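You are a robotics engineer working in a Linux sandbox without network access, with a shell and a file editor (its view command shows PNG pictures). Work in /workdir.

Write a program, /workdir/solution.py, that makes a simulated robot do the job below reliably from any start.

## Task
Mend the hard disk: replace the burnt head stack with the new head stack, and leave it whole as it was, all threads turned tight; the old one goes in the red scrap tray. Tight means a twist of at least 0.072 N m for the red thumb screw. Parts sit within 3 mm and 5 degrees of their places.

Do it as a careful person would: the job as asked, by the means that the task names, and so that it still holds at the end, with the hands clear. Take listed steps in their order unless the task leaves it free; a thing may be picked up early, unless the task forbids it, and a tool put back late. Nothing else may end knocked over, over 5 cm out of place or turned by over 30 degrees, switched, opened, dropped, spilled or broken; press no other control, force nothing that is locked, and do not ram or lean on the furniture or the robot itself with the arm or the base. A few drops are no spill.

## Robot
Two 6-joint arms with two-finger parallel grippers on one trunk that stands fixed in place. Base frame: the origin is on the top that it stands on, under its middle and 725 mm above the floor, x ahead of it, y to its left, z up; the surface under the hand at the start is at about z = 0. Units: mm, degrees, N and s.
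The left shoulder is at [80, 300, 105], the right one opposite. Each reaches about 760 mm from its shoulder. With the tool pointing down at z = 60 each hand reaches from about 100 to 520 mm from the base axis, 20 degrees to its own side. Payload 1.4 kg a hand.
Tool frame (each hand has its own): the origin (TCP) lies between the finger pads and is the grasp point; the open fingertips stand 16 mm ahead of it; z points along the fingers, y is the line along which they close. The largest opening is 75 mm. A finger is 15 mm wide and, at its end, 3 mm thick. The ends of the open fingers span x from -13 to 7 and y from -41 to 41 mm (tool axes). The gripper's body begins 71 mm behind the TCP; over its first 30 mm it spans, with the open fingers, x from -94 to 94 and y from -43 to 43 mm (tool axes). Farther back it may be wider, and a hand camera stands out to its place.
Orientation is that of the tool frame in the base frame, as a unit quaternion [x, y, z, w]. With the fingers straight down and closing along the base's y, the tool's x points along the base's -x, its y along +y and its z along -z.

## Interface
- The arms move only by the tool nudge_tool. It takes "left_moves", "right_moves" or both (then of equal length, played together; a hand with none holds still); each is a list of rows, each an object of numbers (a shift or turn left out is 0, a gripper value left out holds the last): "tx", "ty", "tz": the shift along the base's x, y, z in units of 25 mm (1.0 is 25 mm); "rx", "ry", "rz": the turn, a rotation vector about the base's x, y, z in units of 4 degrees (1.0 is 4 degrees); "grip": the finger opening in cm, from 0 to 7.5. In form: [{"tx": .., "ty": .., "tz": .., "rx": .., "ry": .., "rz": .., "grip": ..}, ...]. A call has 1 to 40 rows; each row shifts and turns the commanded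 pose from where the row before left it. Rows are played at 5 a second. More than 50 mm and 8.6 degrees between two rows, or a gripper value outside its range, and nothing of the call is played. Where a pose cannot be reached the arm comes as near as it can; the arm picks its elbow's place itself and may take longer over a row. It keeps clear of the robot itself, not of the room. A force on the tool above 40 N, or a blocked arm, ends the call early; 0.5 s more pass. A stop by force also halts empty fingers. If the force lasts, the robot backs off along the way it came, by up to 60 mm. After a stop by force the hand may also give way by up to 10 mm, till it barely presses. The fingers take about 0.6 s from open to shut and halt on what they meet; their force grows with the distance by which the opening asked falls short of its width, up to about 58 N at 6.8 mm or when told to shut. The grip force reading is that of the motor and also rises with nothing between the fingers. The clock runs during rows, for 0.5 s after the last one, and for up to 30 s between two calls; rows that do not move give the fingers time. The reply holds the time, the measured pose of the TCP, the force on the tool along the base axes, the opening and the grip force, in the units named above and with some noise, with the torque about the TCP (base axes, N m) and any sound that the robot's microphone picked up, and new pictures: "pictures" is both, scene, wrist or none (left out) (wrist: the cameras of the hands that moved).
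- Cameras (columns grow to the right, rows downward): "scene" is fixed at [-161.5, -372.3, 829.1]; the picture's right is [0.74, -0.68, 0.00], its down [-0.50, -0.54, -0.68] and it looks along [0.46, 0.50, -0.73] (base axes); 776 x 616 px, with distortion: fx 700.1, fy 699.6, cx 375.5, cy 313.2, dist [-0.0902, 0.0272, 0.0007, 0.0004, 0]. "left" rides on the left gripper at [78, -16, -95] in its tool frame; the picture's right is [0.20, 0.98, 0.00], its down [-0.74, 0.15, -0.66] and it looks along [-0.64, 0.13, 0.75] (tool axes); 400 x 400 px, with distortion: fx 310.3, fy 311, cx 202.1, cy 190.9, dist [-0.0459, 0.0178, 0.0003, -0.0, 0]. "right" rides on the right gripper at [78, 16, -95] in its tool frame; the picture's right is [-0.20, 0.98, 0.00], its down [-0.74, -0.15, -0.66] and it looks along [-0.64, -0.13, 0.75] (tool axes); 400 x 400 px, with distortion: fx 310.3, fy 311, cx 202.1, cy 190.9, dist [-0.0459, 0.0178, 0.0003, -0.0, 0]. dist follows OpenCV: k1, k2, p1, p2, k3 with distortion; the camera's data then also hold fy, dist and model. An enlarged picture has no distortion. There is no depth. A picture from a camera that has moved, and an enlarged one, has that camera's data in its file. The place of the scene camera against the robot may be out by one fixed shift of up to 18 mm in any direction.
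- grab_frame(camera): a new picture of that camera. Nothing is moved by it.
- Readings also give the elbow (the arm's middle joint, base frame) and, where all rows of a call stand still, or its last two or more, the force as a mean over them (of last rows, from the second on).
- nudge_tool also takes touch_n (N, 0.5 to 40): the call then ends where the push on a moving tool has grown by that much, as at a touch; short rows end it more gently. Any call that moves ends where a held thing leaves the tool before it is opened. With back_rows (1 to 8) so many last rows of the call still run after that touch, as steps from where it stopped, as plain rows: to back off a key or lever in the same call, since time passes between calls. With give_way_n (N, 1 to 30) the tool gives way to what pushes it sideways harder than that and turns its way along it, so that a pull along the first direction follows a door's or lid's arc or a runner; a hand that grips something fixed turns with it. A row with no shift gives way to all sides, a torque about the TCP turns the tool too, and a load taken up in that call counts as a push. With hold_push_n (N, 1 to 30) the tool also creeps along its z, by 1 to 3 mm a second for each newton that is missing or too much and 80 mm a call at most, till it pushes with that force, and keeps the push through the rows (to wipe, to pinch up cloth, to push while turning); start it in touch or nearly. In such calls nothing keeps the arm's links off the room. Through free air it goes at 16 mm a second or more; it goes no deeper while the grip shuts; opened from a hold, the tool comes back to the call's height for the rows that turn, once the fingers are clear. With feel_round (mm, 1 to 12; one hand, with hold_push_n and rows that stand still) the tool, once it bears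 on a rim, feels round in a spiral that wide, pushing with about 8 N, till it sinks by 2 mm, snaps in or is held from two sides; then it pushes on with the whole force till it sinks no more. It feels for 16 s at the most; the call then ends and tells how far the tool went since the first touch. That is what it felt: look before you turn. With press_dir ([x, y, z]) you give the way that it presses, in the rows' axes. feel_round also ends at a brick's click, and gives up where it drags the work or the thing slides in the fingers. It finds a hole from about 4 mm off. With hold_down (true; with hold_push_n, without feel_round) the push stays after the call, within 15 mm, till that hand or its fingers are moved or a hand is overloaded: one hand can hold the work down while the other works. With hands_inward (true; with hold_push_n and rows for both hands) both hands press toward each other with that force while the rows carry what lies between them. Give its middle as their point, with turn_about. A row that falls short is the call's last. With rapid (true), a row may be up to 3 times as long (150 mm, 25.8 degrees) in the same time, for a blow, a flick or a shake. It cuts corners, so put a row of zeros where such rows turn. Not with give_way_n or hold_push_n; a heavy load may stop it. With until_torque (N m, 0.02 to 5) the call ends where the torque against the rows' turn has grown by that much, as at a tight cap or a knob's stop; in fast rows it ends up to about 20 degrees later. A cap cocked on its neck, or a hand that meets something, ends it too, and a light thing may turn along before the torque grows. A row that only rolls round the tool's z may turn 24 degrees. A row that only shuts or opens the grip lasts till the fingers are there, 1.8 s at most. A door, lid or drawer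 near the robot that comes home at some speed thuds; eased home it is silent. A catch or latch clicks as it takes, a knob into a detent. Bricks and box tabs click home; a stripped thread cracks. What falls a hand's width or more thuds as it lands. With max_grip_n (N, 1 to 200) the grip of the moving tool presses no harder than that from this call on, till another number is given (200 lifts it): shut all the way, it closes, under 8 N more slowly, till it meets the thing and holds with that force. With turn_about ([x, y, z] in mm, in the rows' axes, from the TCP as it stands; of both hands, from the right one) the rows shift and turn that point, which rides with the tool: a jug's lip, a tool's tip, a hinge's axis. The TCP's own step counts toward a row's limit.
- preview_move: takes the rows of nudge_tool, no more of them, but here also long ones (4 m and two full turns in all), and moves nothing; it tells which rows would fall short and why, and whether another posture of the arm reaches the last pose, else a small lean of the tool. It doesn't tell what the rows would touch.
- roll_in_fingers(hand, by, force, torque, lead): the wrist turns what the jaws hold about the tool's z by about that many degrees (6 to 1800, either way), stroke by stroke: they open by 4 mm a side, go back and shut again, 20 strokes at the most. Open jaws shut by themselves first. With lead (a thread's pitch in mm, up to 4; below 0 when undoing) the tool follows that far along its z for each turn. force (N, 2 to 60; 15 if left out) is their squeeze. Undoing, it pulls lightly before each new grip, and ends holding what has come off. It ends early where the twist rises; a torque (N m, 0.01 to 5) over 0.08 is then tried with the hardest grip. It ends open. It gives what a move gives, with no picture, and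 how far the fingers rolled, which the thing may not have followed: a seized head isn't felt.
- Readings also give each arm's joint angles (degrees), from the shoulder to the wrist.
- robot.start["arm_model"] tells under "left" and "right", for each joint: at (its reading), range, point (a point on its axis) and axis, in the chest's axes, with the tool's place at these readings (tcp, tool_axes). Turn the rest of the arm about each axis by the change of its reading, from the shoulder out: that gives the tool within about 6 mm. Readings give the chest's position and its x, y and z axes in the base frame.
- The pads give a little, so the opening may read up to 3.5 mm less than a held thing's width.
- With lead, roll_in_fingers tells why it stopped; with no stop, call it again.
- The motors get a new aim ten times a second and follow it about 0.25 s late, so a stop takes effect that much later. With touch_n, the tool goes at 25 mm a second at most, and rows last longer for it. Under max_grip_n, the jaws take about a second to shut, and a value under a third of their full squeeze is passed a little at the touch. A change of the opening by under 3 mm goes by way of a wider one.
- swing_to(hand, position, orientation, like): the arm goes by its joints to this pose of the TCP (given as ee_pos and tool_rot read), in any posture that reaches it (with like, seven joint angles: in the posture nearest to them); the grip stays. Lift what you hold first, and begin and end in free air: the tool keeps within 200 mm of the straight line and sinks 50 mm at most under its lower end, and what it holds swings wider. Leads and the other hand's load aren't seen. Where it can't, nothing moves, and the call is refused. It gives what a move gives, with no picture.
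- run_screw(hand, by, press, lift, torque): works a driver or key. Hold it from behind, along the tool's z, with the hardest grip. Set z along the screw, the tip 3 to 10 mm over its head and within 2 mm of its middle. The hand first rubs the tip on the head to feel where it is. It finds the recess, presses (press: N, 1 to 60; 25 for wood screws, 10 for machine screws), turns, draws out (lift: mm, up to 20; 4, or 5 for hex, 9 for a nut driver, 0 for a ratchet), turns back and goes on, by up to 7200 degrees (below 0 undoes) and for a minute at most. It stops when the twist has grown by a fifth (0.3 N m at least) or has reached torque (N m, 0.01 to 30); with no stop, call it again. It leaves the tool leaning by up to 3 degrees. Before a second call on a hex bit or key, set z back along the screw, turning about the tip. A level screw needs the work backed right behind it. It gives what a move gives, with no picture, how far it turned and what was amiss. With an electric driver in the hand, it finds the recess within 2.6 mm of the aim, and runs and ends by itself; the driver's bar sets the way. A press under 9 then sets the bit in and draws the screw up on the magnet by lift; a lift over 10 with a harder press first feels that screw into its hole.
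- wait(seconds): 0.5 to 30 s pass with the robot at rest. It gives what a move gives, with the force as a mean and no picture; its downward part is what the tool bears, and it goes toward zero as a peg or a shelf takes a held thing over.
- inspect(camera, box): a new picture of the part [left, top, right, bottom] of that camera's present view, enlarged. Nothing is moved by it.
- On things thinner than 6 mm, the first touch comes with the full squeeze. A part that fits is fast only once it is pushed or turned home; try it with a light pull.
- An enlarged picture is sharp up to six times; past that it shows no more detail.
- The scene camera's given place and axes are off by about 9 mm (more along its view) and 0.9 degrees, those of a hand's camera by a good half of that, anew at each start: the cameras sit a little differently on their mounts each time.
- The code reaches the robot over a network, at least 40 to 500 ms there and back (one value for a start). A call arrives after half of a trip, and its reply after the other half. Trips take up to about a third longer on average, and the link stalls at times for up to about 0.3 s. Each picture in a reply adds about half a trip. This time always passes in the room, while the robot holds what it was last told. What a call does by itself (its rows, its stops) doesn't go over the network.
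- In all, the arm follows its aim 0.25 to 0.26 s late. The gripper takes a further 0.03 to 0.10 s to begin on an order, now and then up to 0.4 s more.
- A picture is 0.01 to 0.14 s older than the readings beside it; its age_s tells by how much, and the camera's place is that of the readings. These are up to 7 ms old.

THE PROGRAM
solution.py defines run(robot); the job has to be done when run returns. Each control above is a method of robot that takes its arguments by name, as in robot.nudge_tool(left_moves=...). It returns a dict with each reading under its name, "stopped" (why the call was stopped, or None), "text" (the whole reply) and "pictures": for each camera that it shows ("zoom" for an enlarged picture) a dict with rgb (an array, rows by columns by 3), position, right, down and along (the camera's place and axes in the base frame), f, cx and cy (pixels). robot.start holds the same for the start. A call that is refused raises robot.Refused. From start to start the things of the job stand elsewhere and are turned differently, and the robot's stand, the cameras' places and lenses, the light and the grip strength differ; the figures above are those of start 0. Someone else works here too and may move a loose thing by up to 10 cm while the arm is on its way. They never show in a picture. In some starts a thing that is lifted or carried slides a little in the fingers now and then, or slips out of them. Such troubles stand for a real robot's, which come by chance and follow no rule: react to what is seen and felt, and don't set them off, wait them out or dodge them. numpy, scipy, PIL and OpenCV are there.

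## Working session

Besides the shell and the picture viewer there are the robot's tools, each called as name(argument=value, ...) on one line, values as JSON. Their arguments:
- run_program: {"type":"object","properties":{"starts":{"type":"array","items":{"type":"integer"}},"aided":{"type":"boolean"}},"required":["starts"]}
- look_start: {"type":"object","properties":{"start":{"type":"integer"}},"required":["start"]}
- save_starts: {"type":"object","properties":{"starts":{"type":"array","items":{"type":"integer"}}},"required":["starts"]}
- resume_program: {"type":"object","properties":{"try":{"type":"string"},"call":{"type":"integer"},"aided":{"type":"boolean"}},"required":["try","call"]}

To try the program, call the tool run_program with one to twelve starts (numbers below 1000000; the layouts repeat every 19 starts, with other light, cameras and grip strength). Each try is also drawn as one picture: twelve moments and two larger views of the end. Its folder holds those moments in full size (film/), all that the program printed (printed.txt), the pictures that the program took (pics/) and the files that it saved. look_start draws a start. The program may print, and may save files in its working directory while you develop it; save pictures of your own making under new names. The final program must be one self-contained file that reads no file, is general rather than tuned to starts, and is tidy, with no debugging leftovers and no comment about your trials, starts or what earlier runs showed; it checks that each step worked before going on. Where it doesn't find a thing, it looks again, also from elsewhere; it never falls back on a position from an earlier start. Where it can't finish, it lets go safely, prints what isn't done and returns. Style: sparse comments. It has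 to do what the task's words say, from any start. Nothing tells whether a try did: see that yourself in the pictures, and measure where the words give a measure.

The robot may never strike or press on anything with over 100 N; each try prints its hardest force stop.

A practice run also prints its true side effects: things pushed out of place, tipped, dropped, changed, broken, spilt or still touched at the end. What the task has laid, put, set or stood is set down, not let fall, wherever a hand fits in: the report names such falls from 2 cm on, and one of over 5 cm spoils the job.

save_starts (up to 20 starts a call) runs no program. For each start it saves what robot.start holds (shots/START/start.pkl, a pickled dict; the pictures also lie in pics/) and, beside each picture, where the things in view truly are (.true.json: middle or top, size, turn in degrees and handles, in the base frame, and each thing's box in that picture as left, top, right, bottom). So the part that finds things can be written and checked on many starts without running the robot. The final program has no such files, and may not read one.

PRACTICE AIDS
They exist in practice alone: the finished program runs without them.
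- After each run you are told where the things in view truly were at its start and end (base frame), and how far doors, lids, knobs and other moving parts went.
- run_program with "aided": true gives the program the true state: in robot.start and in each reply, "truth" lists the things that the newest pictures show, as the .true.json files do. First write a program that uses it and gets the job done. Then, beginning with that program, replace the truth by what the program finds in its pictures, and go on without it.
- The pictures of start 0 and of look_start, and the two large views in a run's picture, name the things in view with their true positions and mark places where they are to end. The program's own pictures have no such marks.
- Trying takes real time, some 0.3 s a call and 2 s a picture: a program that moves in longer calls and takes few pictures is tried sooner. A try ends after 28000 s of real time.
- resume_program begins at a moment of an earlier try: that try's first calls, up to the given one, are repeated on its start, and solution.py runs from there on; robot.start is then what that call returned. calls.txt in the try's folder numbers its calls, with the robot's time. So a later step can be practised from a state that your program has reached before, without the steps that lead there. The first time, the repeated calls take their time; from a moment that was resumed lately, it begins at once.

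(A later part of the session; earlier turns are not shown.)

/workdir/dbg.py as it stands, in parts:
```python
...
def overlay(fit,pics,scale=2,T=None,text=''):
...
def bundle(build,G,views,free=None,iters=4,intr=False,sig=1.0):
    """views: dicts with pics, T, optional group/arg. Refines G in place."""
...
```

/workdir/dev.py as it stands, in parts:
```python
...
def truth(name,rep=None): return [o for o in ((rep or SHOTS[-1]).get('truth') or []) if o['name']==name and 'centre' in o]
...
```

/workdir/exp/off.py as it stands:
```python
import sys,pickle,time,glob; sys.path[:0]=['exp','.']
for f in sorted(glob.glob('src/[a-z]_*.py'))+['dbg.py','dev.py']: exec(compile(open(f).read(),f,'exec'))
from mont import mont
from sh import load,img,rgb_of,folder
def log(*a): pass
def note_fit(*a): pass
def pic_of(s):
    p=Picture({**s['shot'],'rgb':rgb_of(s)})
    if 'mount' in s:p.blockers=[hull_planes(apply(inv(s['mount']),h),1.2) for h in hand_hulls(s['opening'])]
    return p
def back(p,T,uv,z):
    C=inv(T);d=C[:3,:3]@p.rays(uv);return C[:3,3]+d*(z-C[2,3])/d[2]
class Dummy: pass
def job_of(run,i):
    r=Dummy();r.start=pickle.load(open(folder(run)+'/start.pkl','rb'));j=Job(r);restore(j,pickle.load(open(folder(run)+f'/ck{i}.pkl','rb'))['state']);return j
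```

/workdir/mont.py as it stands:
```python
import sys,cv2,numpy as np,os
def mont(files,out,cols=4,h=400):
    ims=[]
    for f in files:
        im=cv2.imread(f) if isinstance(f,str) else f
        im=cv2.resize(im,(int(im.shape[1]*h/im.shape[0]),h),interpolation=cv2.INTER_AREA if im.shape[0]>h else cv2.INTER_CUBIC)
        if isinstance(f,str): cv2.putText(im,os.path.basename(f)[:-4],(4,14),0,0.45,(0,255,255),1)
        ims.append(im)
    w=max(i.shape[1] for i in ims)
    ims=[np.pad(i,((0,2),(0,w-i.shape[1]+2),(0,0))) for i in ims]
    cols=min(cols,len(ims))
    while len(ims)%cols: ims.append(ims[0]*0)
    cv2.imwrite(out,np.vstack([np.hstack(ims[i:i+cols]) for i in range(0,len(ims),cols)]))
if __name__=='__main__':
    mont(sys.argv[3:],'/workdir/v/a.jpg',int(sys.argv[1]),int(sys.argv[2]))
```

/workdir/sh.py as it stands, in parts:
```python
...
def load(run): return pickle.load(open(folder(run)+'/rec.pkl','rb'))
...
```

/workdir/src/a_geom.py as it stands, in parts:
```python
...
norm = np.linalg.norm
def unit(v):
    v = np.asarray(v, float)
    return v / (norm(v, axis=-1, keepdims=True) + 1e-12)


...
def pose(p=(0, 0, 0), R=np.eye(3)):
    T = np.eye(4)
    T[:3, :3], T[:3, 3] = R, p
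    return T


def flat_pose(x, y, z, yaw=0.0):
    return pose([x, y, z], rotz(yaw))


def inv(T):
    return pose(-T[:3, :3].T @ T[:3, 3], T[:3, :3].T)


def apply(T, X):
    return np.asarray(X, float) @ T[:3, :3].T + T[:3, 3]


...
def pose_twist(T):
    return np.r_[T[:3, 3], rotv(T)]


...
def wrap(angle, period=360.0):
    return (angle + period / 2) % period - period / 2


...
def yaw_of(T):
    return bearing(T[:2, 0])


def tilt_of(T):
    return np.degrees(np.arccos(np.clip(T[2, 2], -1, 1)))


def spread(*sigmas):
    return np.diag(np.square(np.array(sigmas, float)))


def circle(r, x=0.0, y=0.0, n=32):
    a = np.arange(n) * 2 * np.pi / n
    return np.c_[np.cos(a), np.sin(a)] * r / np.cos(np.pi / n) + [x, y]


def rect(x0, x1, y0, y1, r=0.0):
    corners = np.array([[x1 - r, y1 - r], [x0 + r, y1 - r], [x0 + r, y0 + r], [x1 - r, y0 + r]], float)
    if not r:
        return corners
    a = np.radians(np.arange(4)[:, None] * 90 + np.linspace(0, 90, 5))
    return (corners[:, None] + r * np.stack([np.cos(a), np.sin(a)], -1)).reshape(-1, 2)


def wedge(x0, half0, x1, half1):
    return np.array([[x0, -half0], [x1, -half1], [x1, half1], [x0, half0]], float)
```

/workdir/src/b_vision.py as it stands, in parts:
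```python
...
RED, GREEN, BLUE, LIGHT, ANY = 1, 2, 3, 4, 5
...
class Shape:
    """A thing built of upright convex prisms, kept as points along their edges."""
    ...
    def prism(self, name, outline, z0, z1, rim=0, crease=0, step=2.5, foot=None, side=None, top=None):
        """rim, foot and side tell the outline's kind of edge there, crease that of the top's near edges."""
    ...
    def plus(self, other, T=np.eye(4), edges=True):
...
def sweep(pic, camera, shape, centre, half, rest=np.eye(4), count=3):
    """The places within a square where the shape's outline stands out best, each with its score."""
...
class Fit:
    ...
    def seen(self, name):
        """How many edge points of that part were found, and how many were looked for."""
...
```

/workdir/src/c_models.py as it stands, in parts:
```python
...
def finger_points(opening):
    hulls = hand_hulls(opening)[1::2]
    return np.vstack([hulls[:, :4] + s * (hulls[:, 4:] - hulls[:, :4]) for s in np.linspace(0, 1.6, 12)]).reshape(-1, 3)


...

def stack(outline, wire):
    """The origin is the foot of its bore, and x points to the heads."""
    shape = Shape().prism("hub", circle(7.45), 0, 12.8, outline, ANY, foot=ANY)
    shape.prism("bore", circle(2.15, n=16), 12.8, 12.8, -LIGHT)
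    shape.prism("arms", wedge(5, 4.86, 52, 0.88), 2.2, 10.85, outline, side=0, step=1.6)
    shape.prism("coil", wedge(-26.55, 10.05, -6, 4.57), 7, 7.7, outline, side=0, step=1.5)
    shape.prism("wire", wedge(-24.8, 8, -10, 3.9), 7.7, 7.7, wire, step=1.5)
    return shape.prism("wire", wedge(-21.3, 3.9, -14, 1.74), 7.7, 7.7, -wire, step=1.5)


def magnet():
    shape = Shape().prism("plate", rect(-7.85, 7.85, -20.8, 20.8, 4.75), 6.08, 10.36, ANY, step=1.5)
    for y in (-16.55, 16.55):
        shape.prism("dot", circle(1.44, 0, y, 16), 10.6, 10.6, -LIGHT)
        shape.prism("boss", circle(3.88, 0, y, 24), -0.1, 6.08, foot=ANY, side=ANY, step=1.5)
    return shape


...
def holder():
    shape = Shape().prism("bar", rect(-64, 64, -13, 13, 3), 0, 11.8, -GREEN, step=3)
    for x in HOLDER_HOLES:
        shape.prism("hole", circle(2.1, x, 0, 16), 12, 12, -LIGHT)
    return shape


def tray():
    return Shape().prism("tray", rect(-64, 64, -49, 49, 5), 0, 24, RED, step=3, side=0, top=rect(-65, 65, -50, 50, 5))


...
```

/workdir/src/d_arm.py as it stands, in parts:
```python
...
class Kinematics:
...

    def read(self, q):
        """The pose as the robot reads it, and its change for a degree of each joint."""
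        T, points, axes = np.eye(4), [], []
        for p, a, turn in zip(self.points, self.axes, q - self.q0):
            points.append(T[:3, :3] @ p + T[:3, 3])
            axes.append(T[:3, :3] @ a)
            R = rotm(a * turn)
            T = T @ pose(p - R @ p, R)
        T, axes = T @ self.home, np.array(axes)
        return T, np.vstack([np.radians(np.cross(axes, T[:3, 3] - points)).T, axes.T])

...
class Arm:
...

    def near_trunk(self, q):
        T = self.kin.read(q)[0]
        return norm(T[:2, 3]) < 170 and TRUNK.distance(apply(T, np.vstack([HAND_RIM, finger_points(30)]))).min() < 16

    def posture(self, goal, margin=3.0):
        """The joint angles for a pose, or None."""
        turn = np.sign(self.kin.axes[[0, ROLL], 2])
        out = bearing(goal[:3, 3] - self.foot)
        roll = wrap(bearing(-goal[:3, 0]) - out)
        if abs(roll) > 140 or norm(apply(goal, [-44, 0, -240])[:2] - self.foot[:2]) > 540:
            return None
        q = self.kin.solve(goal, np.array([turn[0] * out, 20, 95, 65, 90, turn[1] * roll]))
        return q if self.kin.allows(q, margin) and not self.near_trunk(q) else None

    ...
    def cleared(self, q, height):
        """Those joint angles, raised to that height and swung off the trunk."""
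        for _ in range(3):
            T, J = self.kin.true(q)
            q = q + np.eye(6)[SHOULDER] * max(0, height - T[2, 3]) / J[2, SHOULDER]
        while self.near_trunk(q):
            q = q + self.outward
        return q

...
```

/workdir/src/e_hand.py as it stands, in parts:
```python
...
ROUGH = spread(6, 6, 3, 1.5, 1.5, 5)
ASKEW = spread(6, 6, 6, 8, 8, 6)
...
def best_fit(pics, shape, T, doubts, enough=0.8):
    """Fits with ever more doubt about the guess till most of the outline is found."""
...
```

```bash
cd /workdir && python3 - <<'EOF'
p='/workdir/src/c_models.py';s=open(p).read()
i=s.index('TRUNK =')
s=s[:i]+'''# The robot's own posts as x, y, radius and height, with the room that the arms leave round them.
TRUNK = np.array([[0, 0, 44, 2000], [0, 0, 66, 110], [60, 300, 118, 190], [60, -300, 118, 190]], float)
HAND_POINTS = np.vstack([finger_points(50)[:64], [[x, y, -85] for x in np.linspace(-94, 10, 5) for y in (-43, 0, 43)],
                         [[x, y, -90] for x in (50, 88) for y in (-20, 20)]])


'''
open(p,'w').write(s)
p='/workdir/src/d_arm.py';s=open(p).read()
a=s.index('    def near_trunk');b=s.index('    def posture')
s=s[:a]+'''    def near_trunk(self, q, posts=TRUNK):
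        T, joints, _ = self.kin.chain(q)
        forearm = np.linspace(joints[2], joints[3], 10)
        points = np.vstack([apply(T, HAND_POINTS), forearm - 25 * unit(forearm * [1, 1, 0])])[:, None]
        return ((norm(points[..., :2] - posts[:, :2], axis=2) < posts[:, 2]) & (points[..., 2] < posts[:, 3])).any()

'''+s[b:]
s=s.replace('''    def read(self, q):
        """The pose as the robot reads it, and its change for a degree of each joint."""
        T, points''','''    def chain(self, q):
        T, points''').replace('''        T, axes = T @ self.home, np.array(axes)
''','''        return T @ self.home, np.array(points), np.array(axes)

    def read(self, q):
        """The pose as the robot reads it, and its change for a degree of each joint."""
        T, points, axes = self.chain(q)
''')
s=s.replace('while self.near_trunk(q):','while self.near_trunk(q, TRUNK[:2]):')
open(p,'w').write(s)
EOF
cat > exp/g2f.py <<'EOF'
exec(open('exp/g2b.py').read().split('def frames')[0])
bad=[l for l in L if not getattr(j,l[0]).near_trunk(l[2])];print(len(bad),len(L))
for l in bad:print(l[0],l[1],l[2].round(),l[4][:3,3].round(),getattr(j,l[0]).near_trunk(l[3]))
EOF
python3 exp/g2f.py
```

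```text
28 460
right foot [ 58. -15. 139.  61.  92.  73.] [ 109. -153.   31.] True
left pole [ 84.  26.  97.  60.  85. -40.] [106. -20.  15.] True
left pole [ 88.  46.  67.  79. 112. -75.] [ 176. -100.   40.] True
right pole [ 85.  23.  95.  66.  87. -54.] [114.  21.  43.] True
left pole [ 83.  15. 107.  49.  81. -34.] [ 99. -25.  33.] True
left pole [76. 30. 99. 53. 66. 90.] [ 45. -89.  20.] True
left pole [ 78.   8. 121.  55.  83. -24.] [103.  74.  22.] False
left pole [101.  -9. 126.  67.  89. -72.] [ 61. 102.  70.] False
left pole [ 80.  30.  99.  76.  89. -14.] [111.  65.  27.] True
left pole [ 79.  17. 108.  56.  91.  30.] [95. 11. 27.] True
right pole [ 77.  18. 108.  64.  84.  18.] [ 85. -50.  33.] True
right pole [ 87.  24.  93.  73.  96. -37.] [116.  -7.  60.] True
left pole [87. 29. 92. 58. 78. 97.] [   7. -101.   33.] False
left pole [ 88.  25.  93.  71.  98. -36.] [118.  -1.  55.] True
left pole [ 85.  31.  89.  62.  85. -14.] [ 86. -48.  24.] True
right pole [78. 29. 95. 66. 85. 18.] [96. -2. 19.] True
left pole [ 79.   6. 119.  58.  86. -32.] [115.  70.  37.] True
left pole [ 83.   5. 120.  55.  92.  18.] [83. 67. 34.] True
right pole [ 82.  17. 107.  70.  90. -22.] [111. -65.  48.] False
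left pole [ 87.  -7. 131.  58.  90. -97.] [118.  82.  37.] False
left pole [74. 42. 75. 65. 66. 89.] [  73. -147.   34.] False
left pole [ 76.   1. 129.  48.  86.  38.] [77. 69. 20.] True
right pole [ 81.  19. 105.  50.  79. -69.] [126.  42.  19.] False
left pole [82. 25. 91. 64. 84. -7.] [ 93. -31.  50.] True
left pole [ 83.  12. 109.  71.  88.  -6.] [87. 79. 62.] True
right pole [ 79.   2. 123.  56.  86. -17.] [101. -86.  36.] False
right pole [ 78.  10. 110.  45.  70. -34.] [93. 37. 56.] True
left pole [ 78.  -5. 133.  48.  88.  57.] [61. 80. 24.] True
```

```bash
cd /workdir && sed -i 's/\[0, 0, 66, 110\]/[0, 0, 70, 110]/' src/c_models.py && cat > exp/g3.py <<'EOF'
exec(open('exp/off.py').read())
def build(G):
    s=Shape().prism('plate',rect(-G['a'],G['a'],-G['b'],G['b'],4),0,G['h'],-GREEN,ANY,step=3)
    for x in (G['x0'],G['x1']):
        s.prism('collar',circle(G['r'],x,G['y']),G['h'],G['c'],ANY,ANY).prism('peg',circle(1.3,x,G['y'],12),G['p'],G['p'],ANY)
    return s
G=dict(a=70,b=25,h=6,x0=-35,x1=35,y=0,r=7.5,c=12,p=23);V=[]
for n in (0,1,3,6,7,8,9,10,11,13):
    for s in load(f'21.{n}')['shots']:
        if s['tag']=='head stack stand':
            p=pic_of(s);f=best_fit([p],build(G),inv(s['cam'])@flat_pose(*s['P'][:2],0,-90),(ROUGH,));V.append(dict(pics=[p],T=f.T));print(n,pose_twist(inv(flat_pose(*s['P'][:2],0,-90))@s['cam']@f.T),f.quality.round(2))
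bundle(build,G,V,free=[k for k in G if k!='a'],iters=6)
mont([overlay(v['fit'],v['pics'])[0] for v in V[:6]],'v/a.jpg',3,500)
EOF
python3 exp/g3.py
```

```text
0 [-1.38  2.5   3.18  0.22 -0.23 -0.05] 0.53
0 [-0.88  4.47  1.47  2.56  1.49  0.4 ] 0.72
1 [-0.3   1.22  3.85  0.31 -0.25 -0.1 ] 0.52
1 [-0.89  0.72  4.23  1.4   0.55 -0.21] 0.69
3 [-0.02  0.16  1.64  0.18 -0.07  0.63] 0.48
3 [-1.78 -0.11  1.25 -0.47 -1.04  0.27] 0.61
6 [ 0.97  0.55  3.35 -0.11 -0.3   0.24] 0.56
6 [-0.19  0.52  3.81  0.1  -0.01  0.01] 0.54
7 [ 0.81 -1.13  0.17 -0.15 -0.16  0.17] 0.53
7 [ 0.07 -1.2  -1.22  1.3   0.44  0.1 ] 0.71
8 [-1.99 -0.03  2.41  0.15  0.39  0.35] 0.49
8 [-3.15 -0.28  2.15  0.38 -0.46  0.11] 0.55
9 [-2.82  1.22  3.43  0.09  0.53 -0.03] 0.49
9 [-5.36  2.72  3.47  0.26 -0.44 -0.23] 0.58
10 [-0.9   0.97  1.61  0.09 -0.07  0.31] 0.55
10 [-1.5   1.38  0.01  2.8   1.25  0.42] 0.71
11 [-1.28 -0.86  3.13  0.06  0.52 -1.06] 0.5
11 [-3.43 -1.57  2.63  0.19 -0.76 -1.6 ] 0.6
13 [ 0.26  0.65  2.04  0.22 -0.17  0.36] 0.53
13 [0.31 0.38 2.12 0.92 0.28 0.33] 0.59
median px 0.138
b=24.97, h=-0.02(±0.4), x0=-35.80, x1=36.15, y=-0.33, r=6.50, c=5.53(±0.5), p=17.05(±0.5)
```

View /workdir/v/a.jpg

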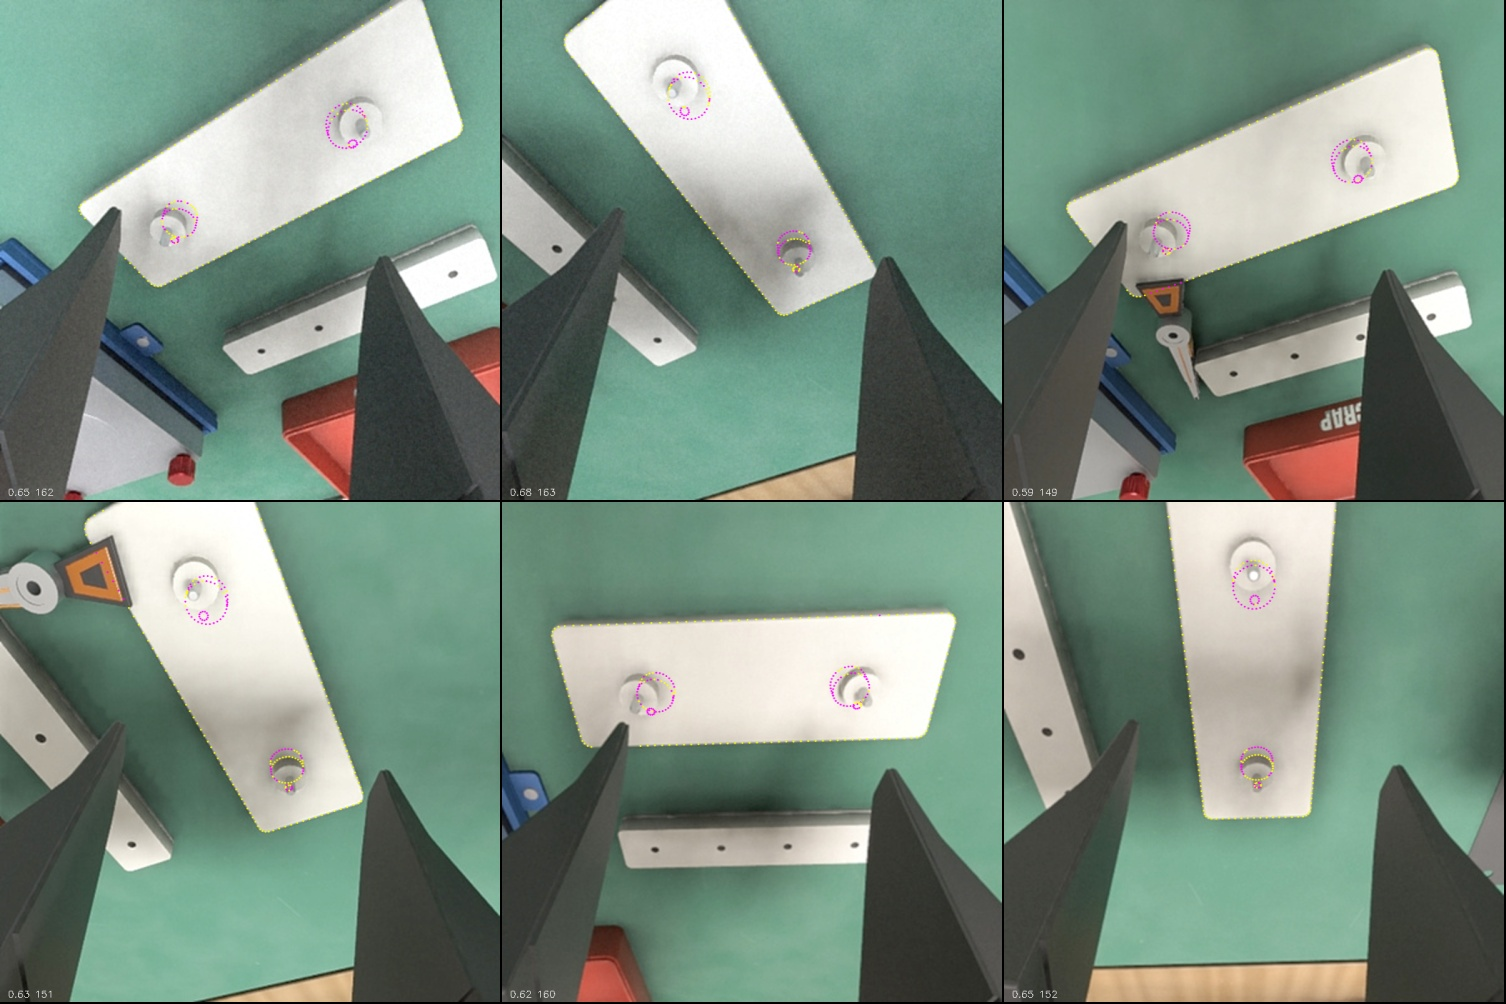

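```bash
cd /workdir && python3 - <<'EOF'
p='/workdir/src/c_models.py';s=open(p).read()
s=s.replace('''rect(-64, 64, -13, 13, 3), 0, 11.8, -GREEN, step=3)''','''rect(-64, 64, -13, 13, 3), 0, 11.8, LIGHT, LIGHT, step=3, foot=0, side=0)''')
s=s.replace('''def tray():''','''def stand():
    shape = Shape().prism("plate", rect(-70, 70, -25, 25, 4), 0, 6, LIGHT, LIGHT, step=3, foot=0, side=0)
    for x in (-40, 40):
        shape.prism("collar", circle(6.5, x, n=12), 6, 12).prism("peg", circle(2, x, n=8), 12, 23)
    return shape


def tray():''')
a=s.index('def stack(');b=s.index('def magnet')
s=s[:a]+'''def stack(wire):
    """The origin is the foot of its bore, and x points to the heads."""
    shape = Shape().prism("hub", circle(7.45), 0, 12.8, ANY, ANY)
    shape.prism("bore", circle(2.15, n=16), 12.8, 12.8, -LIGHT)
    shape.prism("arms", wedge(5, 4.86, 52, 0.88), 2.2, 10.85, ANY, side=0, step=2)
    shape.prism("coil", wedge(-26.55, 10.05, -6, 4.57), 7, 7.7, ANY, side=0, step=2)
    shape.prism("wire", wedge(-24.8, 8, -10, 3.9), 7.7, 7.7, wire, step=1.3)
    return shape.prism("wire", wedge(-21.3, 3.9, -14, 1.74), 7.7, 7.7, -wire, step=1.3)


'''+s[b:]
open(p,'w').write(s)
EOF
cat > exp/g4.py <<'EOF'
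exec(open('exp/off.py').read())
SH={'screw holder':holder(),'head stack stand':stand(),'red scrap tray':tray(),'new head stack':stack(-BLUE)}
for n in (0,1,2,3,6,7,8,9,10,11,13,17):
    D=load(f'21.{n}');S=D['shots'];c=np.array(truth('hard disk cover',S[4])[0]['centre']);cam=flat_pose(*c[:2],0)@inv(D['fits'][0]['T']);out=[]
    centres=[np.array([x,y,0.]) for x in (160,390) for y in (-160,70,300)];pics=[pic_of(s) for s in S[5:11]]
    for k,sh in SH.items():
        if k not in sys.argv[1:] and len(sys.argv)>1:continue
        o=truth(k,S[4]);t=time.time()
        F=sorted([f for p,ce in zip(pics,centres) for f in sweep(p,cam,sh,ce,120)],key=lambda f:-f[0])
        d=[norm((apply(f[1],sh.middle)-o[0]['centre'])[:2]) if o else -1 for f in F]
        out.append(f"{k[-5:]} "+' '.join(f'{f[0]:.2f}@{e:.0f}' for f,e in zip(F[:3],d))+f" {time.time()-t:.0f}s |")
    print(n,*out)
EOF
python3 exp/g4.py
```

```text
0 older 0.99@-1 0.66@-1 0.66@-1 1s | stand 1.00@-1 0.83@-1 0.80@-1 1s |  tray 1.00@-1 0.57@-1 0.51@-1 1s | stack 0.84@6 0.65@153 0.61@106 3s |
1 older 1.00@-1 0.69@-1 0.67@-1 1s | stand 0.99@-1 0.86@-1 0.82@-1 1s |  tray 1.00@-1 0.58@-1 0.57@-1 1s | stack 0.80@5 0.63@134 0.63@152 3s |
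2 older 0.99@-1 0.65@-1 0.63@-1 1s | stand 0.98@-1 0.83@-1 0.81@-1 1s |  tray 0.88@-1 0.49@-1 0.47@-1 1s | stack 0.75@8 0.63@136 0.62@182 2s |
3 older 0.96@1 0.66@32 0.64@33 1s | stand 1.00@4 0.64@32 0.59@20 1s |  tray 0.95@-1 0.56@-1 0.55@-1 1s | stack 0.68@3 0.66@6 0.59@175 2s |
6 older 1.00@-1 0.67@-1 0.66@-1 1s | stand 1.00@-1 0.77@-1 0.76@-1 1s |  tray 1.00@-1 0.57@-1 0.55@-1 0s | stack 0.86@6 0.60@460 0.58@470 2s |
7 older 0.80@-1 0.51@-1 0.50@-1 1s | stand 1.00@-1 0.86@-1 0.80@-1 1s |  tray 1.00@-1 0.58@-1 0.55@-1 1s | stack 0.62@181 0.61@195 0.61@167 2s |
8 older 0.99@1 0.66@32 0.65@33 1s | stand 1.00@2 0.72@103 0.62@32 1s |  tray 0.95@-1 0.60@-1 0.59@-1 0s | stack 0.69@6 0.61@579 0.60@558 1s |
9 older 0.99@1 0.67@32 0.66@31 1s | stand 1.00@2 0.64@193 0.64@30 1s |  tray 0.96@-1 0.54@-1 0.54@-1 1s | stack 0.73@4 0.62@141 0.60@162 1s |
10 older 0.99@-1 0.67@-1 0.65@-1 1s | stand 1.00@-1 0.73@-1 0.66@-1 1s |  tray 1.00@-1 0.60@-1 0.52@-1 1s | stack 0.78@5 0.65@229 0.61@209 2s |
11 older 0.83@1 0.51@33 0.50@32 1s | stand 1.00@2 0.65@189 0.63@30 1s |  tray 1.00@-1 0.51@-1 0.49@-1 1s | stack 0.73@16 0.60@258 0.59@271 2s |
13 older 0.67@-1 0.65@-1 0.46@-1 1s | stand 0.73@-1 0.71@-1 0.67@-1 1s |  tray 0.66@-1 0.61@-1 0.49@-1 1s | stack 0.68@5 0.56@228 0.55@238 2s |
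17 older 0.99@-1 0.65@-1 0.65@-1 1s | stand 0.93@-1 0.82@-1 0.79@-1 1s |  tray 1.00@-1 0.69@-1 0.62@-1 1s | stack 0.75@3 0.57@228 0.57@5 2s |
```

```bash
cd /workdir && cat > exp/g5.py <<'EOF'
exec(open('exp/off.py').read())
def only(sh,*names):
    o=Shape().plus(sh);o.rows=o.rows[np.isin(o.rows[:,14],[i for i,n in enumerate(o.names) if n in names])];return o
full=stack(-BLUE);SH={'wire':only(full,'wire','bore'),'red':only(stack(RED),'wire','bore')};ims=[]
for n in (0,1,2,3,6,7,8,9,10,11,13,17):
    D=load(f'21.{n}');S=D['shots'];c=np.array(truth('hard disk cover',S[4])[0]['centre']);cam=flat_pose(*c[:2],0)@inv(D['fits'][0]['T']);out=[]
    centres=[np.array([x,y,0.]) for x in (160,390) for y in (-160,70,300)];pics=[pic_of(s) for s in S[5:11]];o=truth('new head stack',S[4])[0]
    for k,sh in SH.items():
        t=time.time();F=sorted([(*f,p) for p,ce in zip(pics,centres) for f in sweep(p,cam,sh,ce,120)],key=lambda f:-f[0]);t=time.time()-t
        G=[best_fit([f[2]],full,inv(cam)@f[1],(ROUGH,ASKEW,spread(8,8,8,14,14,12))) for f in F[:3]]
        out.append(f"{k} "+' '.join(f"{f[0]:.2f}@{norm((apply(f[1],full.middle)-o['centre'])[:2]):.0f}/{wrap(yaw_of(f[1])-o['yaw']-159):.0f}q{g.quality:.2f}w{g.seen('wire')[0]}" for f,g in zip(F,G))+f" {t:.0f}s |")
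    print(n,*out)
EOF
python3 exp/g5.py
```

```text
0 wire 0.75@5/-1q0.92w59 0.44@51/-111q0.37w50 0.43@47/114q0.39w50 3s | red 0.91@5/-1q0.92w59 0.65@44/104q0.44w50 0.65@49/-106q0.37w50 3s |
1 wire 0.65@5/-3q0.90w61 0.51@51/-123q0.53w36 0.43@52/127q0.42w55 3s | red 0.86@6/-3q0.90w61 0.70@51/-123q0.53w36 0.64@52/127q0.42w55 3s |
2 wire 0.60@10/-15q0.92w59 0.56@44/105q0.69w0 0.36@50/-115q0.45w4 3s | red 0.88@10/-15q0.92w59 0.81@44/105q0.69w0 0.59@48/-110q0.44w6 3s |
3 wire 0.52@3/7q0.77w49 0.41@43/97q0.68w0 0.37@168/-138q0.40w16 2s | red 0.74@3/2q0.77w49 0.64@207/82q0.56w3 0.63@43/97q0.68w0 2s |
6 wire 0.74@5/0q0.92w60 0.43@50/-110q0.37w45 0.41@46/110q0.40w46 3s | red 0.97@5/0q0.92w60 0.67@46/110q0.40w46 0.66@50/-110q0.37w45 3s |
7 wire 0.37@170/21q0.40w10 0.34@196/-94q0.47w19 0.34@171/11q0.49w18 3s | red 0.58@100/161q0.48w1 0.55@80/26q0.31w0 0.55@122/-174q0.43w1 3s |
8 wire 0.48@6/-2q0.75w38 0.41@547/-57q0.58w0 0.39@271/-72q0.53w12 3s | red 0.65@6/-2q0.75w38 0.55@48/98q0.43w36 0.51@186/-147q0.39w9 3s |
9 wire 0.56@6/-1q0.86w48 0.52@5/-1q0.87w47 0.40@464/-61q0.76w1 3s | red 0.81@5/-1q0.86w48 0.79@5/-1q0.87w47 0.59@43/99q0.42w16 3s |
10 wire 0.65@5/-1q0.90w60 0.56@47/114q0.73w0 0.40@51/-111q0.57w17 3s | red 0.88@4/4q0.90w60 0.79@47/114q0.73w0 0.61@51/-111q0.57w17 3s |
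11 wire 0.57@14/6q0.83w55 0.37@41/111q0.62w4 0.37@262/11q0.49w17 3s | red 0.81@16/1q0.83w55 0.59@41/111q0.62w4 0.58@253/1q0.36w13 3s |
13 wire 0.54@7/-2q0.83w51 0.40@48/-97q0.73w5 0.37@207/33q0.47w17 3s | red 0.81@7/-2q0.83w51 0.64@47/-97q0.67w1 0.55@98/-127q0.57w0 3s |
17 wire 0.47@3/3q0.81w48 0.37@273/38q0.59w1 0.37@61/-152q0.69w0 3s | red 0.61@4/3q0.80w47 0.52@240/158q0.52w0 0.51@277/-17q0.46w2 3s |
```

```bash
cd /workdir && python3 sh.py 3 520 21.7 6p 21.8 10p 21.17 7p 21.13 9p 10p 21.3 8p
```

```text
(no output)
```

View /workdir/v/a.jpg

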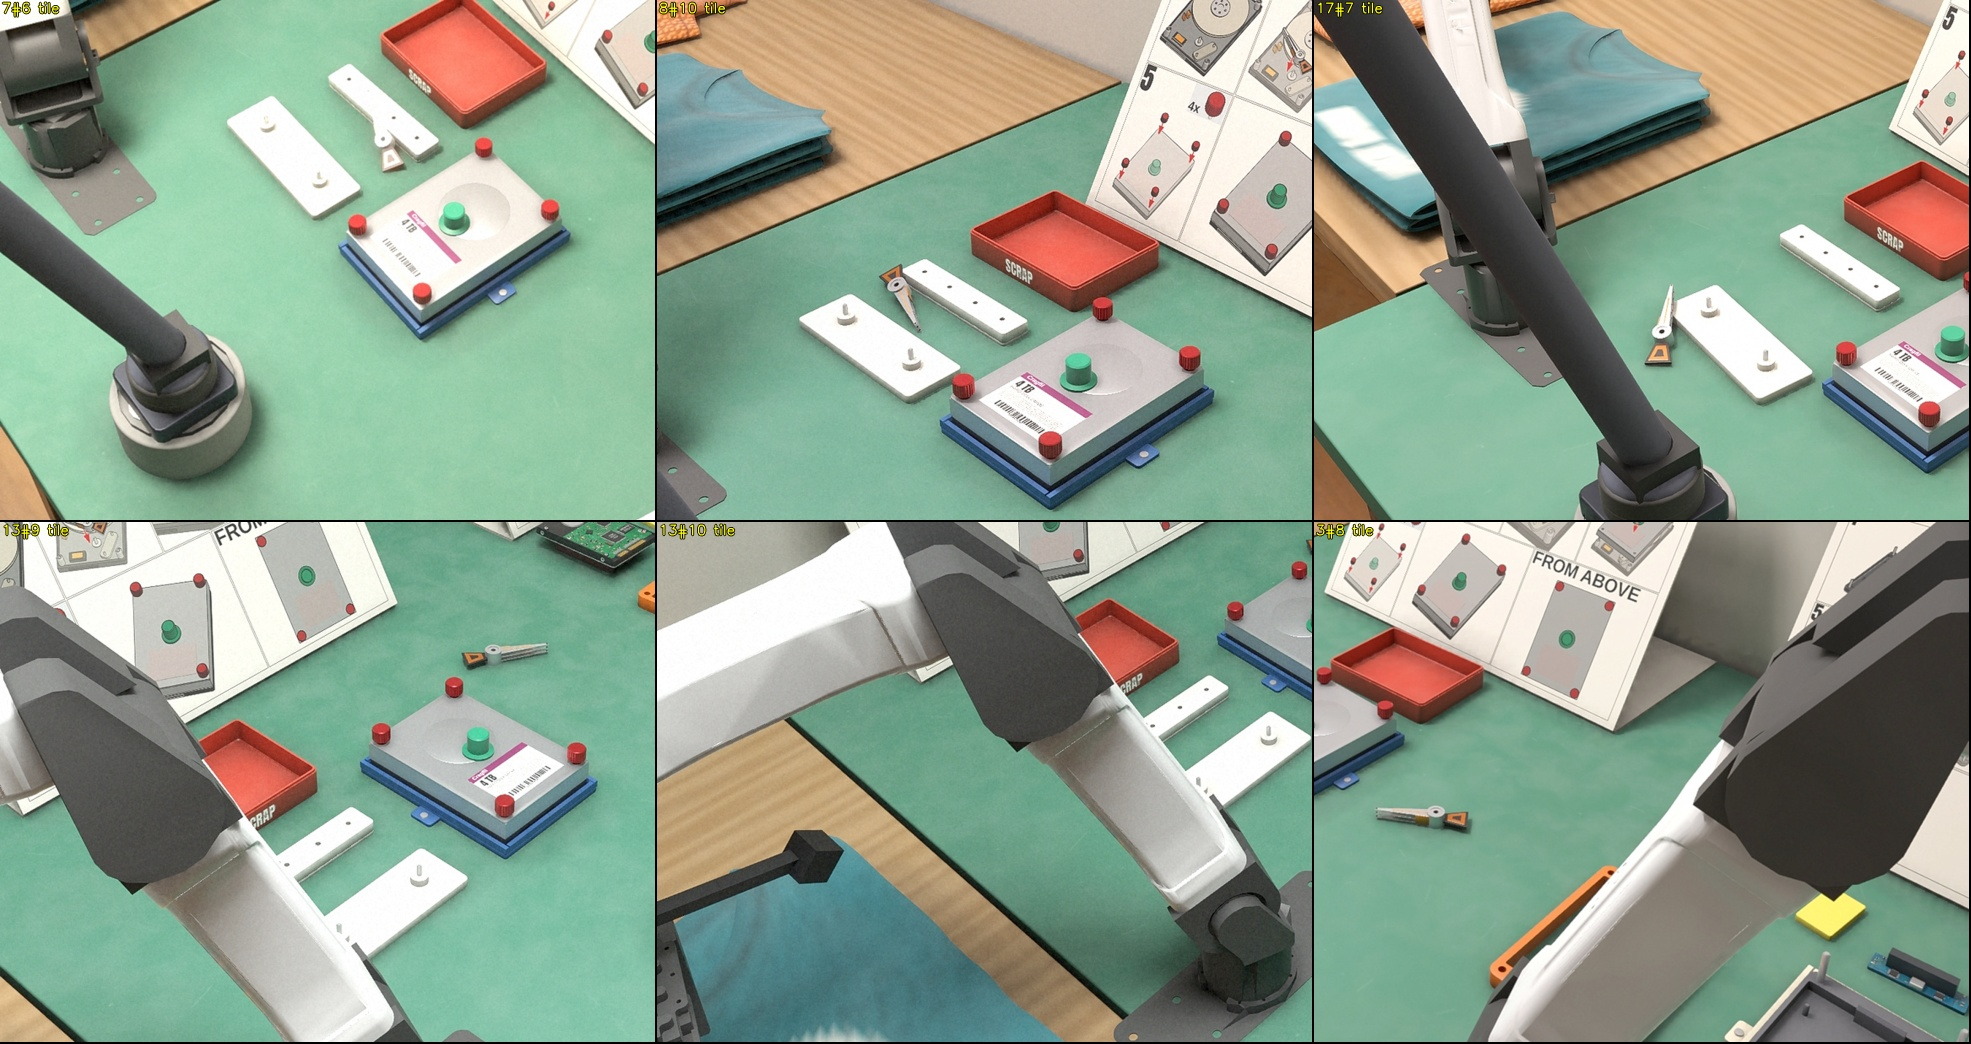

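```bash
cd /workdir && sed -i "s/^full=.*/full=stack(LIGHT);SH={'light':only(full,'wire','bore'),'lightcoil':only(full,'wire','bore','coil','hub')}/" exp/g5.py && python3 exp/g5.py; cat > exp/g6.py <<'EOF'
exec(open('exp/off.py').read())
full=stack(LIGHT);ims=[];rng=np.random.default_rng(1)
for n in (0,1,2,3,6,7,8,9,10,11,13,17):
    D=load(f'21.{n}');S=D['shots'];o=truth('new head stack',S[4])[0];out=[]
    for s in S:
        if s['tag']!='new head stack':continue
        p=pic_of(s);T=flat_pose(*s['P'][:2]+rng.normal(size=2)*3,0,o['yaw']+159+rng.normal()*3)@pose([-12.7,0,0]);t=time.time()
        f=best_fit([p],full,inv(s['cam'])@T,(ROUGH,ASKEW,spread(8,8,8,14,14,12)));R=s['cam']@f.T;out.append(f"{s['side'][0]} q{f.quality:.2f} {R[:3,3].round(1)} {yaw_of(R):.0f} t{tilt_of(R):.1f}|")
        if f.quality<.75:ims+=overlay(f,[p],text=str(n))
    print(n,o['tilt'],*out[:4])
mont(ims[:12],'v/a.jpg',6,330)
EOF
python3 exp/g6.py
```

```text
0 light 0.95@6/-1q0.90w55 0.68@102/-141q0.51w33 0.66@102/-141q0.55w34 3s | lightcoil 0.89@6/-1q0.90w55 0.62@103/-146q0.51w33 0.62@152/114q0.53w38 5s |
1 light 0.95@6/-3q0.86w52 0.67@147/117q0.55w40 0.67@51/-123q0.54w0 3s | lightcoil 0.90@5/-3q0.86w52 0.63@187/-98q0.49w7 0.62@48/-108q0.49w33 5s |
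2 light 0.86@8/-10q0.89w51 0.79@45/105q0.43w27 0.67@186/-170q0.57w44 3s | lightcoil 0.80@10/-15q0.89w51 0.62@135/-65q0.53w34 0.61@136/-65q0.61w42 5s |
3 light 0.86@3/2q0.83w49 0.69@47/107q0.61w0 0.66@204/82q0.49w26 3s | lightcoil 0.78@6/-3q0.83w49 0.64@4/2q0.77w44 0.62@44/102q0.60w8 5s |
6 light 0.90@5/0q0.91w57 0.63@175/-70q0.71w38 0.61@173/-75q0.67w36 3s | lightcoil 0.86@6/0q0.91w57 0.61@173/-75q0.69w34 0.61@173/-75q0.72w38 5s |
7 light 0.85@4/6q0.85w61 0.68@57/-159q0.46w17 0.66@176/26q0.65w32 3s | lightcoil 0.77@5/6q0.85w62 0.66@6/1q0.70w40 0.63@175/26q0.55w39 5s |
8 light 0.66@231/-147q0.59w35 0.65@260/98q0.58w40 0.63@5/-2q0.73w11 3s | lightcoil 0.65@6/-2q0.72w11 0.64@582/8q0.63w8 0.62@600/3q0.61w32 5s |
9 light 0.95@5/-1q0.88w45 0.94@5/-1q0.84w46 0.68@152/-151q0.55w41 3s | lightcoil 0.87@5/-1q0.84w46 0.86@5/-1q0.88w45 0.60@150/-156q0.54w41 6s |
10 light 0.97@5/-1q0.87w53 0.83@47/114q0.68w0 0.65@220/-21q0.57w43 3s | lightcoil 0.86@5/-1q0.87w53 0.61@206/-31q0.45w19 0.61@47/114q0.51w14 6s |
11 light 0.92@15/1q0.81w52 0.72@300/96q0.52w0 0.68@41/111q0.66w5 3s | lightcoil 0.81@15/1q0.81w52 0.67@255/-54q0.59w34 0.62@284/116q0.65w3 5s |
13 light 0.91@7/-2q0.83w50 0.66@49/-102q0.77w0 0.61@246/133q0.66w32 3s | lightcoil 0.78@5/3q0.83w50 0.63@50/-107q0.56w7 0.55@242/23q0.60w42 5s |
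17 light 0.74@3/3q0.85w56 0.65@34/-177q0.52w8 0.65@262/-57q0.59w45 3s | lightcoil 0.66@2/8q0.85w56 0.59@216/-152q0.60w14 0.59@35/-177q0.54w3 6s |
0 0 l q0.95 [100.8  50.6   2.5] -119 t0.1| l q0.93 [101.3  49.7   4. ] -119 t0.6| l q0.93 [101.4  51.3   3.5] -119 t0.4| r q0.90 [100.2  50.5   2.5] -119 t0.5|
1 4 l q0.93 [299.5 101.8   4.1] -17 t4.0| l q1.00 [300.2 102.2   4.8] -17 t3.8| l q0.95 [300.6 102.7   4.9] -16 t4.0| r q0.99 [300.8 101.9   2.2] -17 t4.3|
2 17 l q0.92 [97.  71.4  7.1] 159 t17.7| l q0.95 [97.9 71.5  7.3] 159 t17.9| l q0.93 [98.2 71.9  7. ] 159 t16.6| r q0.90 [98.9 73.   6.9] 159 t18.3|
3 0 l q0.94 [273.5 -54.2   1.5] 129 t0.7| l q0.95 [273.3 -56.9   0.7] 128 t0.2| l q0.99 [274.  -55.5   0.3] 128 t0.5| r q0.96 [274.9 -56.6   1.2] 129 t0.3|
6 0 l q1.00 [300.  -86.3  -1.4] 170 t0.2| l q0.97 [299.9 -86.9  -1.1] 171 t0.3| l q0.99 [299.9 -86.2  -1.9] 171 t0.4| r q0.95 [298.  -88.5  -1. ] 171 t0.2|
7 23 l q0.92 [285.  139.1   6.8] 70 t23.4| l q1.00 [284.8 139.    4. ] 70 t22.5| l q0.83 [282.5 135.5  -3.1] 71 t17.0| r q0.89 [283.1 139.5   3.7] 69 t22.7|
8 22 l q0.97 [314.1 314.4   4.2] -112 t21.9| l q0.96 [314.8 314.3   5.5] -111 t22.0| l q0.96 [315.3 316.    5.5] -111 t22.9|
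9 0 l q0.99 [306.3 167.7   2.5] -109 t0.9| l q0.93 [307.9 168.6   2.6] -109 t0.8| l q0.99 [307.4 167.2   2.4] -109 t0.5| r q0.93 [306.9 164.7   2.4] -109 t0.4|
10 0 l q0.93 [415.7 -57.5  -0.7] 31 t0.4| r q0.94 [416.5 -56.2  -1.1] 32 t0.9| r q0.99 [418.1 -57.5  -1.7] 31 t0.3| r q0.97 [417.7 -56.3  -1.5] 32 t0.7|
11 0 l q0.95 [393.8 233.8  13.9] 148 t0.8| l q0.97 [395.1 233.2  14.1] 148 t0.8| l q0.92 [395.  235.   13.6] 149 t0.5|
13 0 l q0.99 [ 360.2 -132.5    0.6] -122 t0.5| r q0.97 [ 360.6 -134.4    1.5] -123 t0.6| r q0.96 [ 362.3 -135.5    1.2] -123 t0.1| r q0.90 [ 362.7 -134.3    1.4] -122 t0.3|
17 11 l q0.97 [127.7 190.2   3.3] 47 t10.8| l q0.83 [127.6 189.7   1.3] 48 t6.7|Traceback (most recent call last):
  File "/workdir/exp/g6.py", line 11, in <module>
    mont(ims[:12],'v/a.jpg',6,330)
    ~~~~^^^^^^^^^^^^^^^^^^^^^^^^^^
  File "/workdir/mont.py", line 9, in mont
    w=max(i.shape[1] for i in ims)
ValueError: max() iterable argument is empty
```

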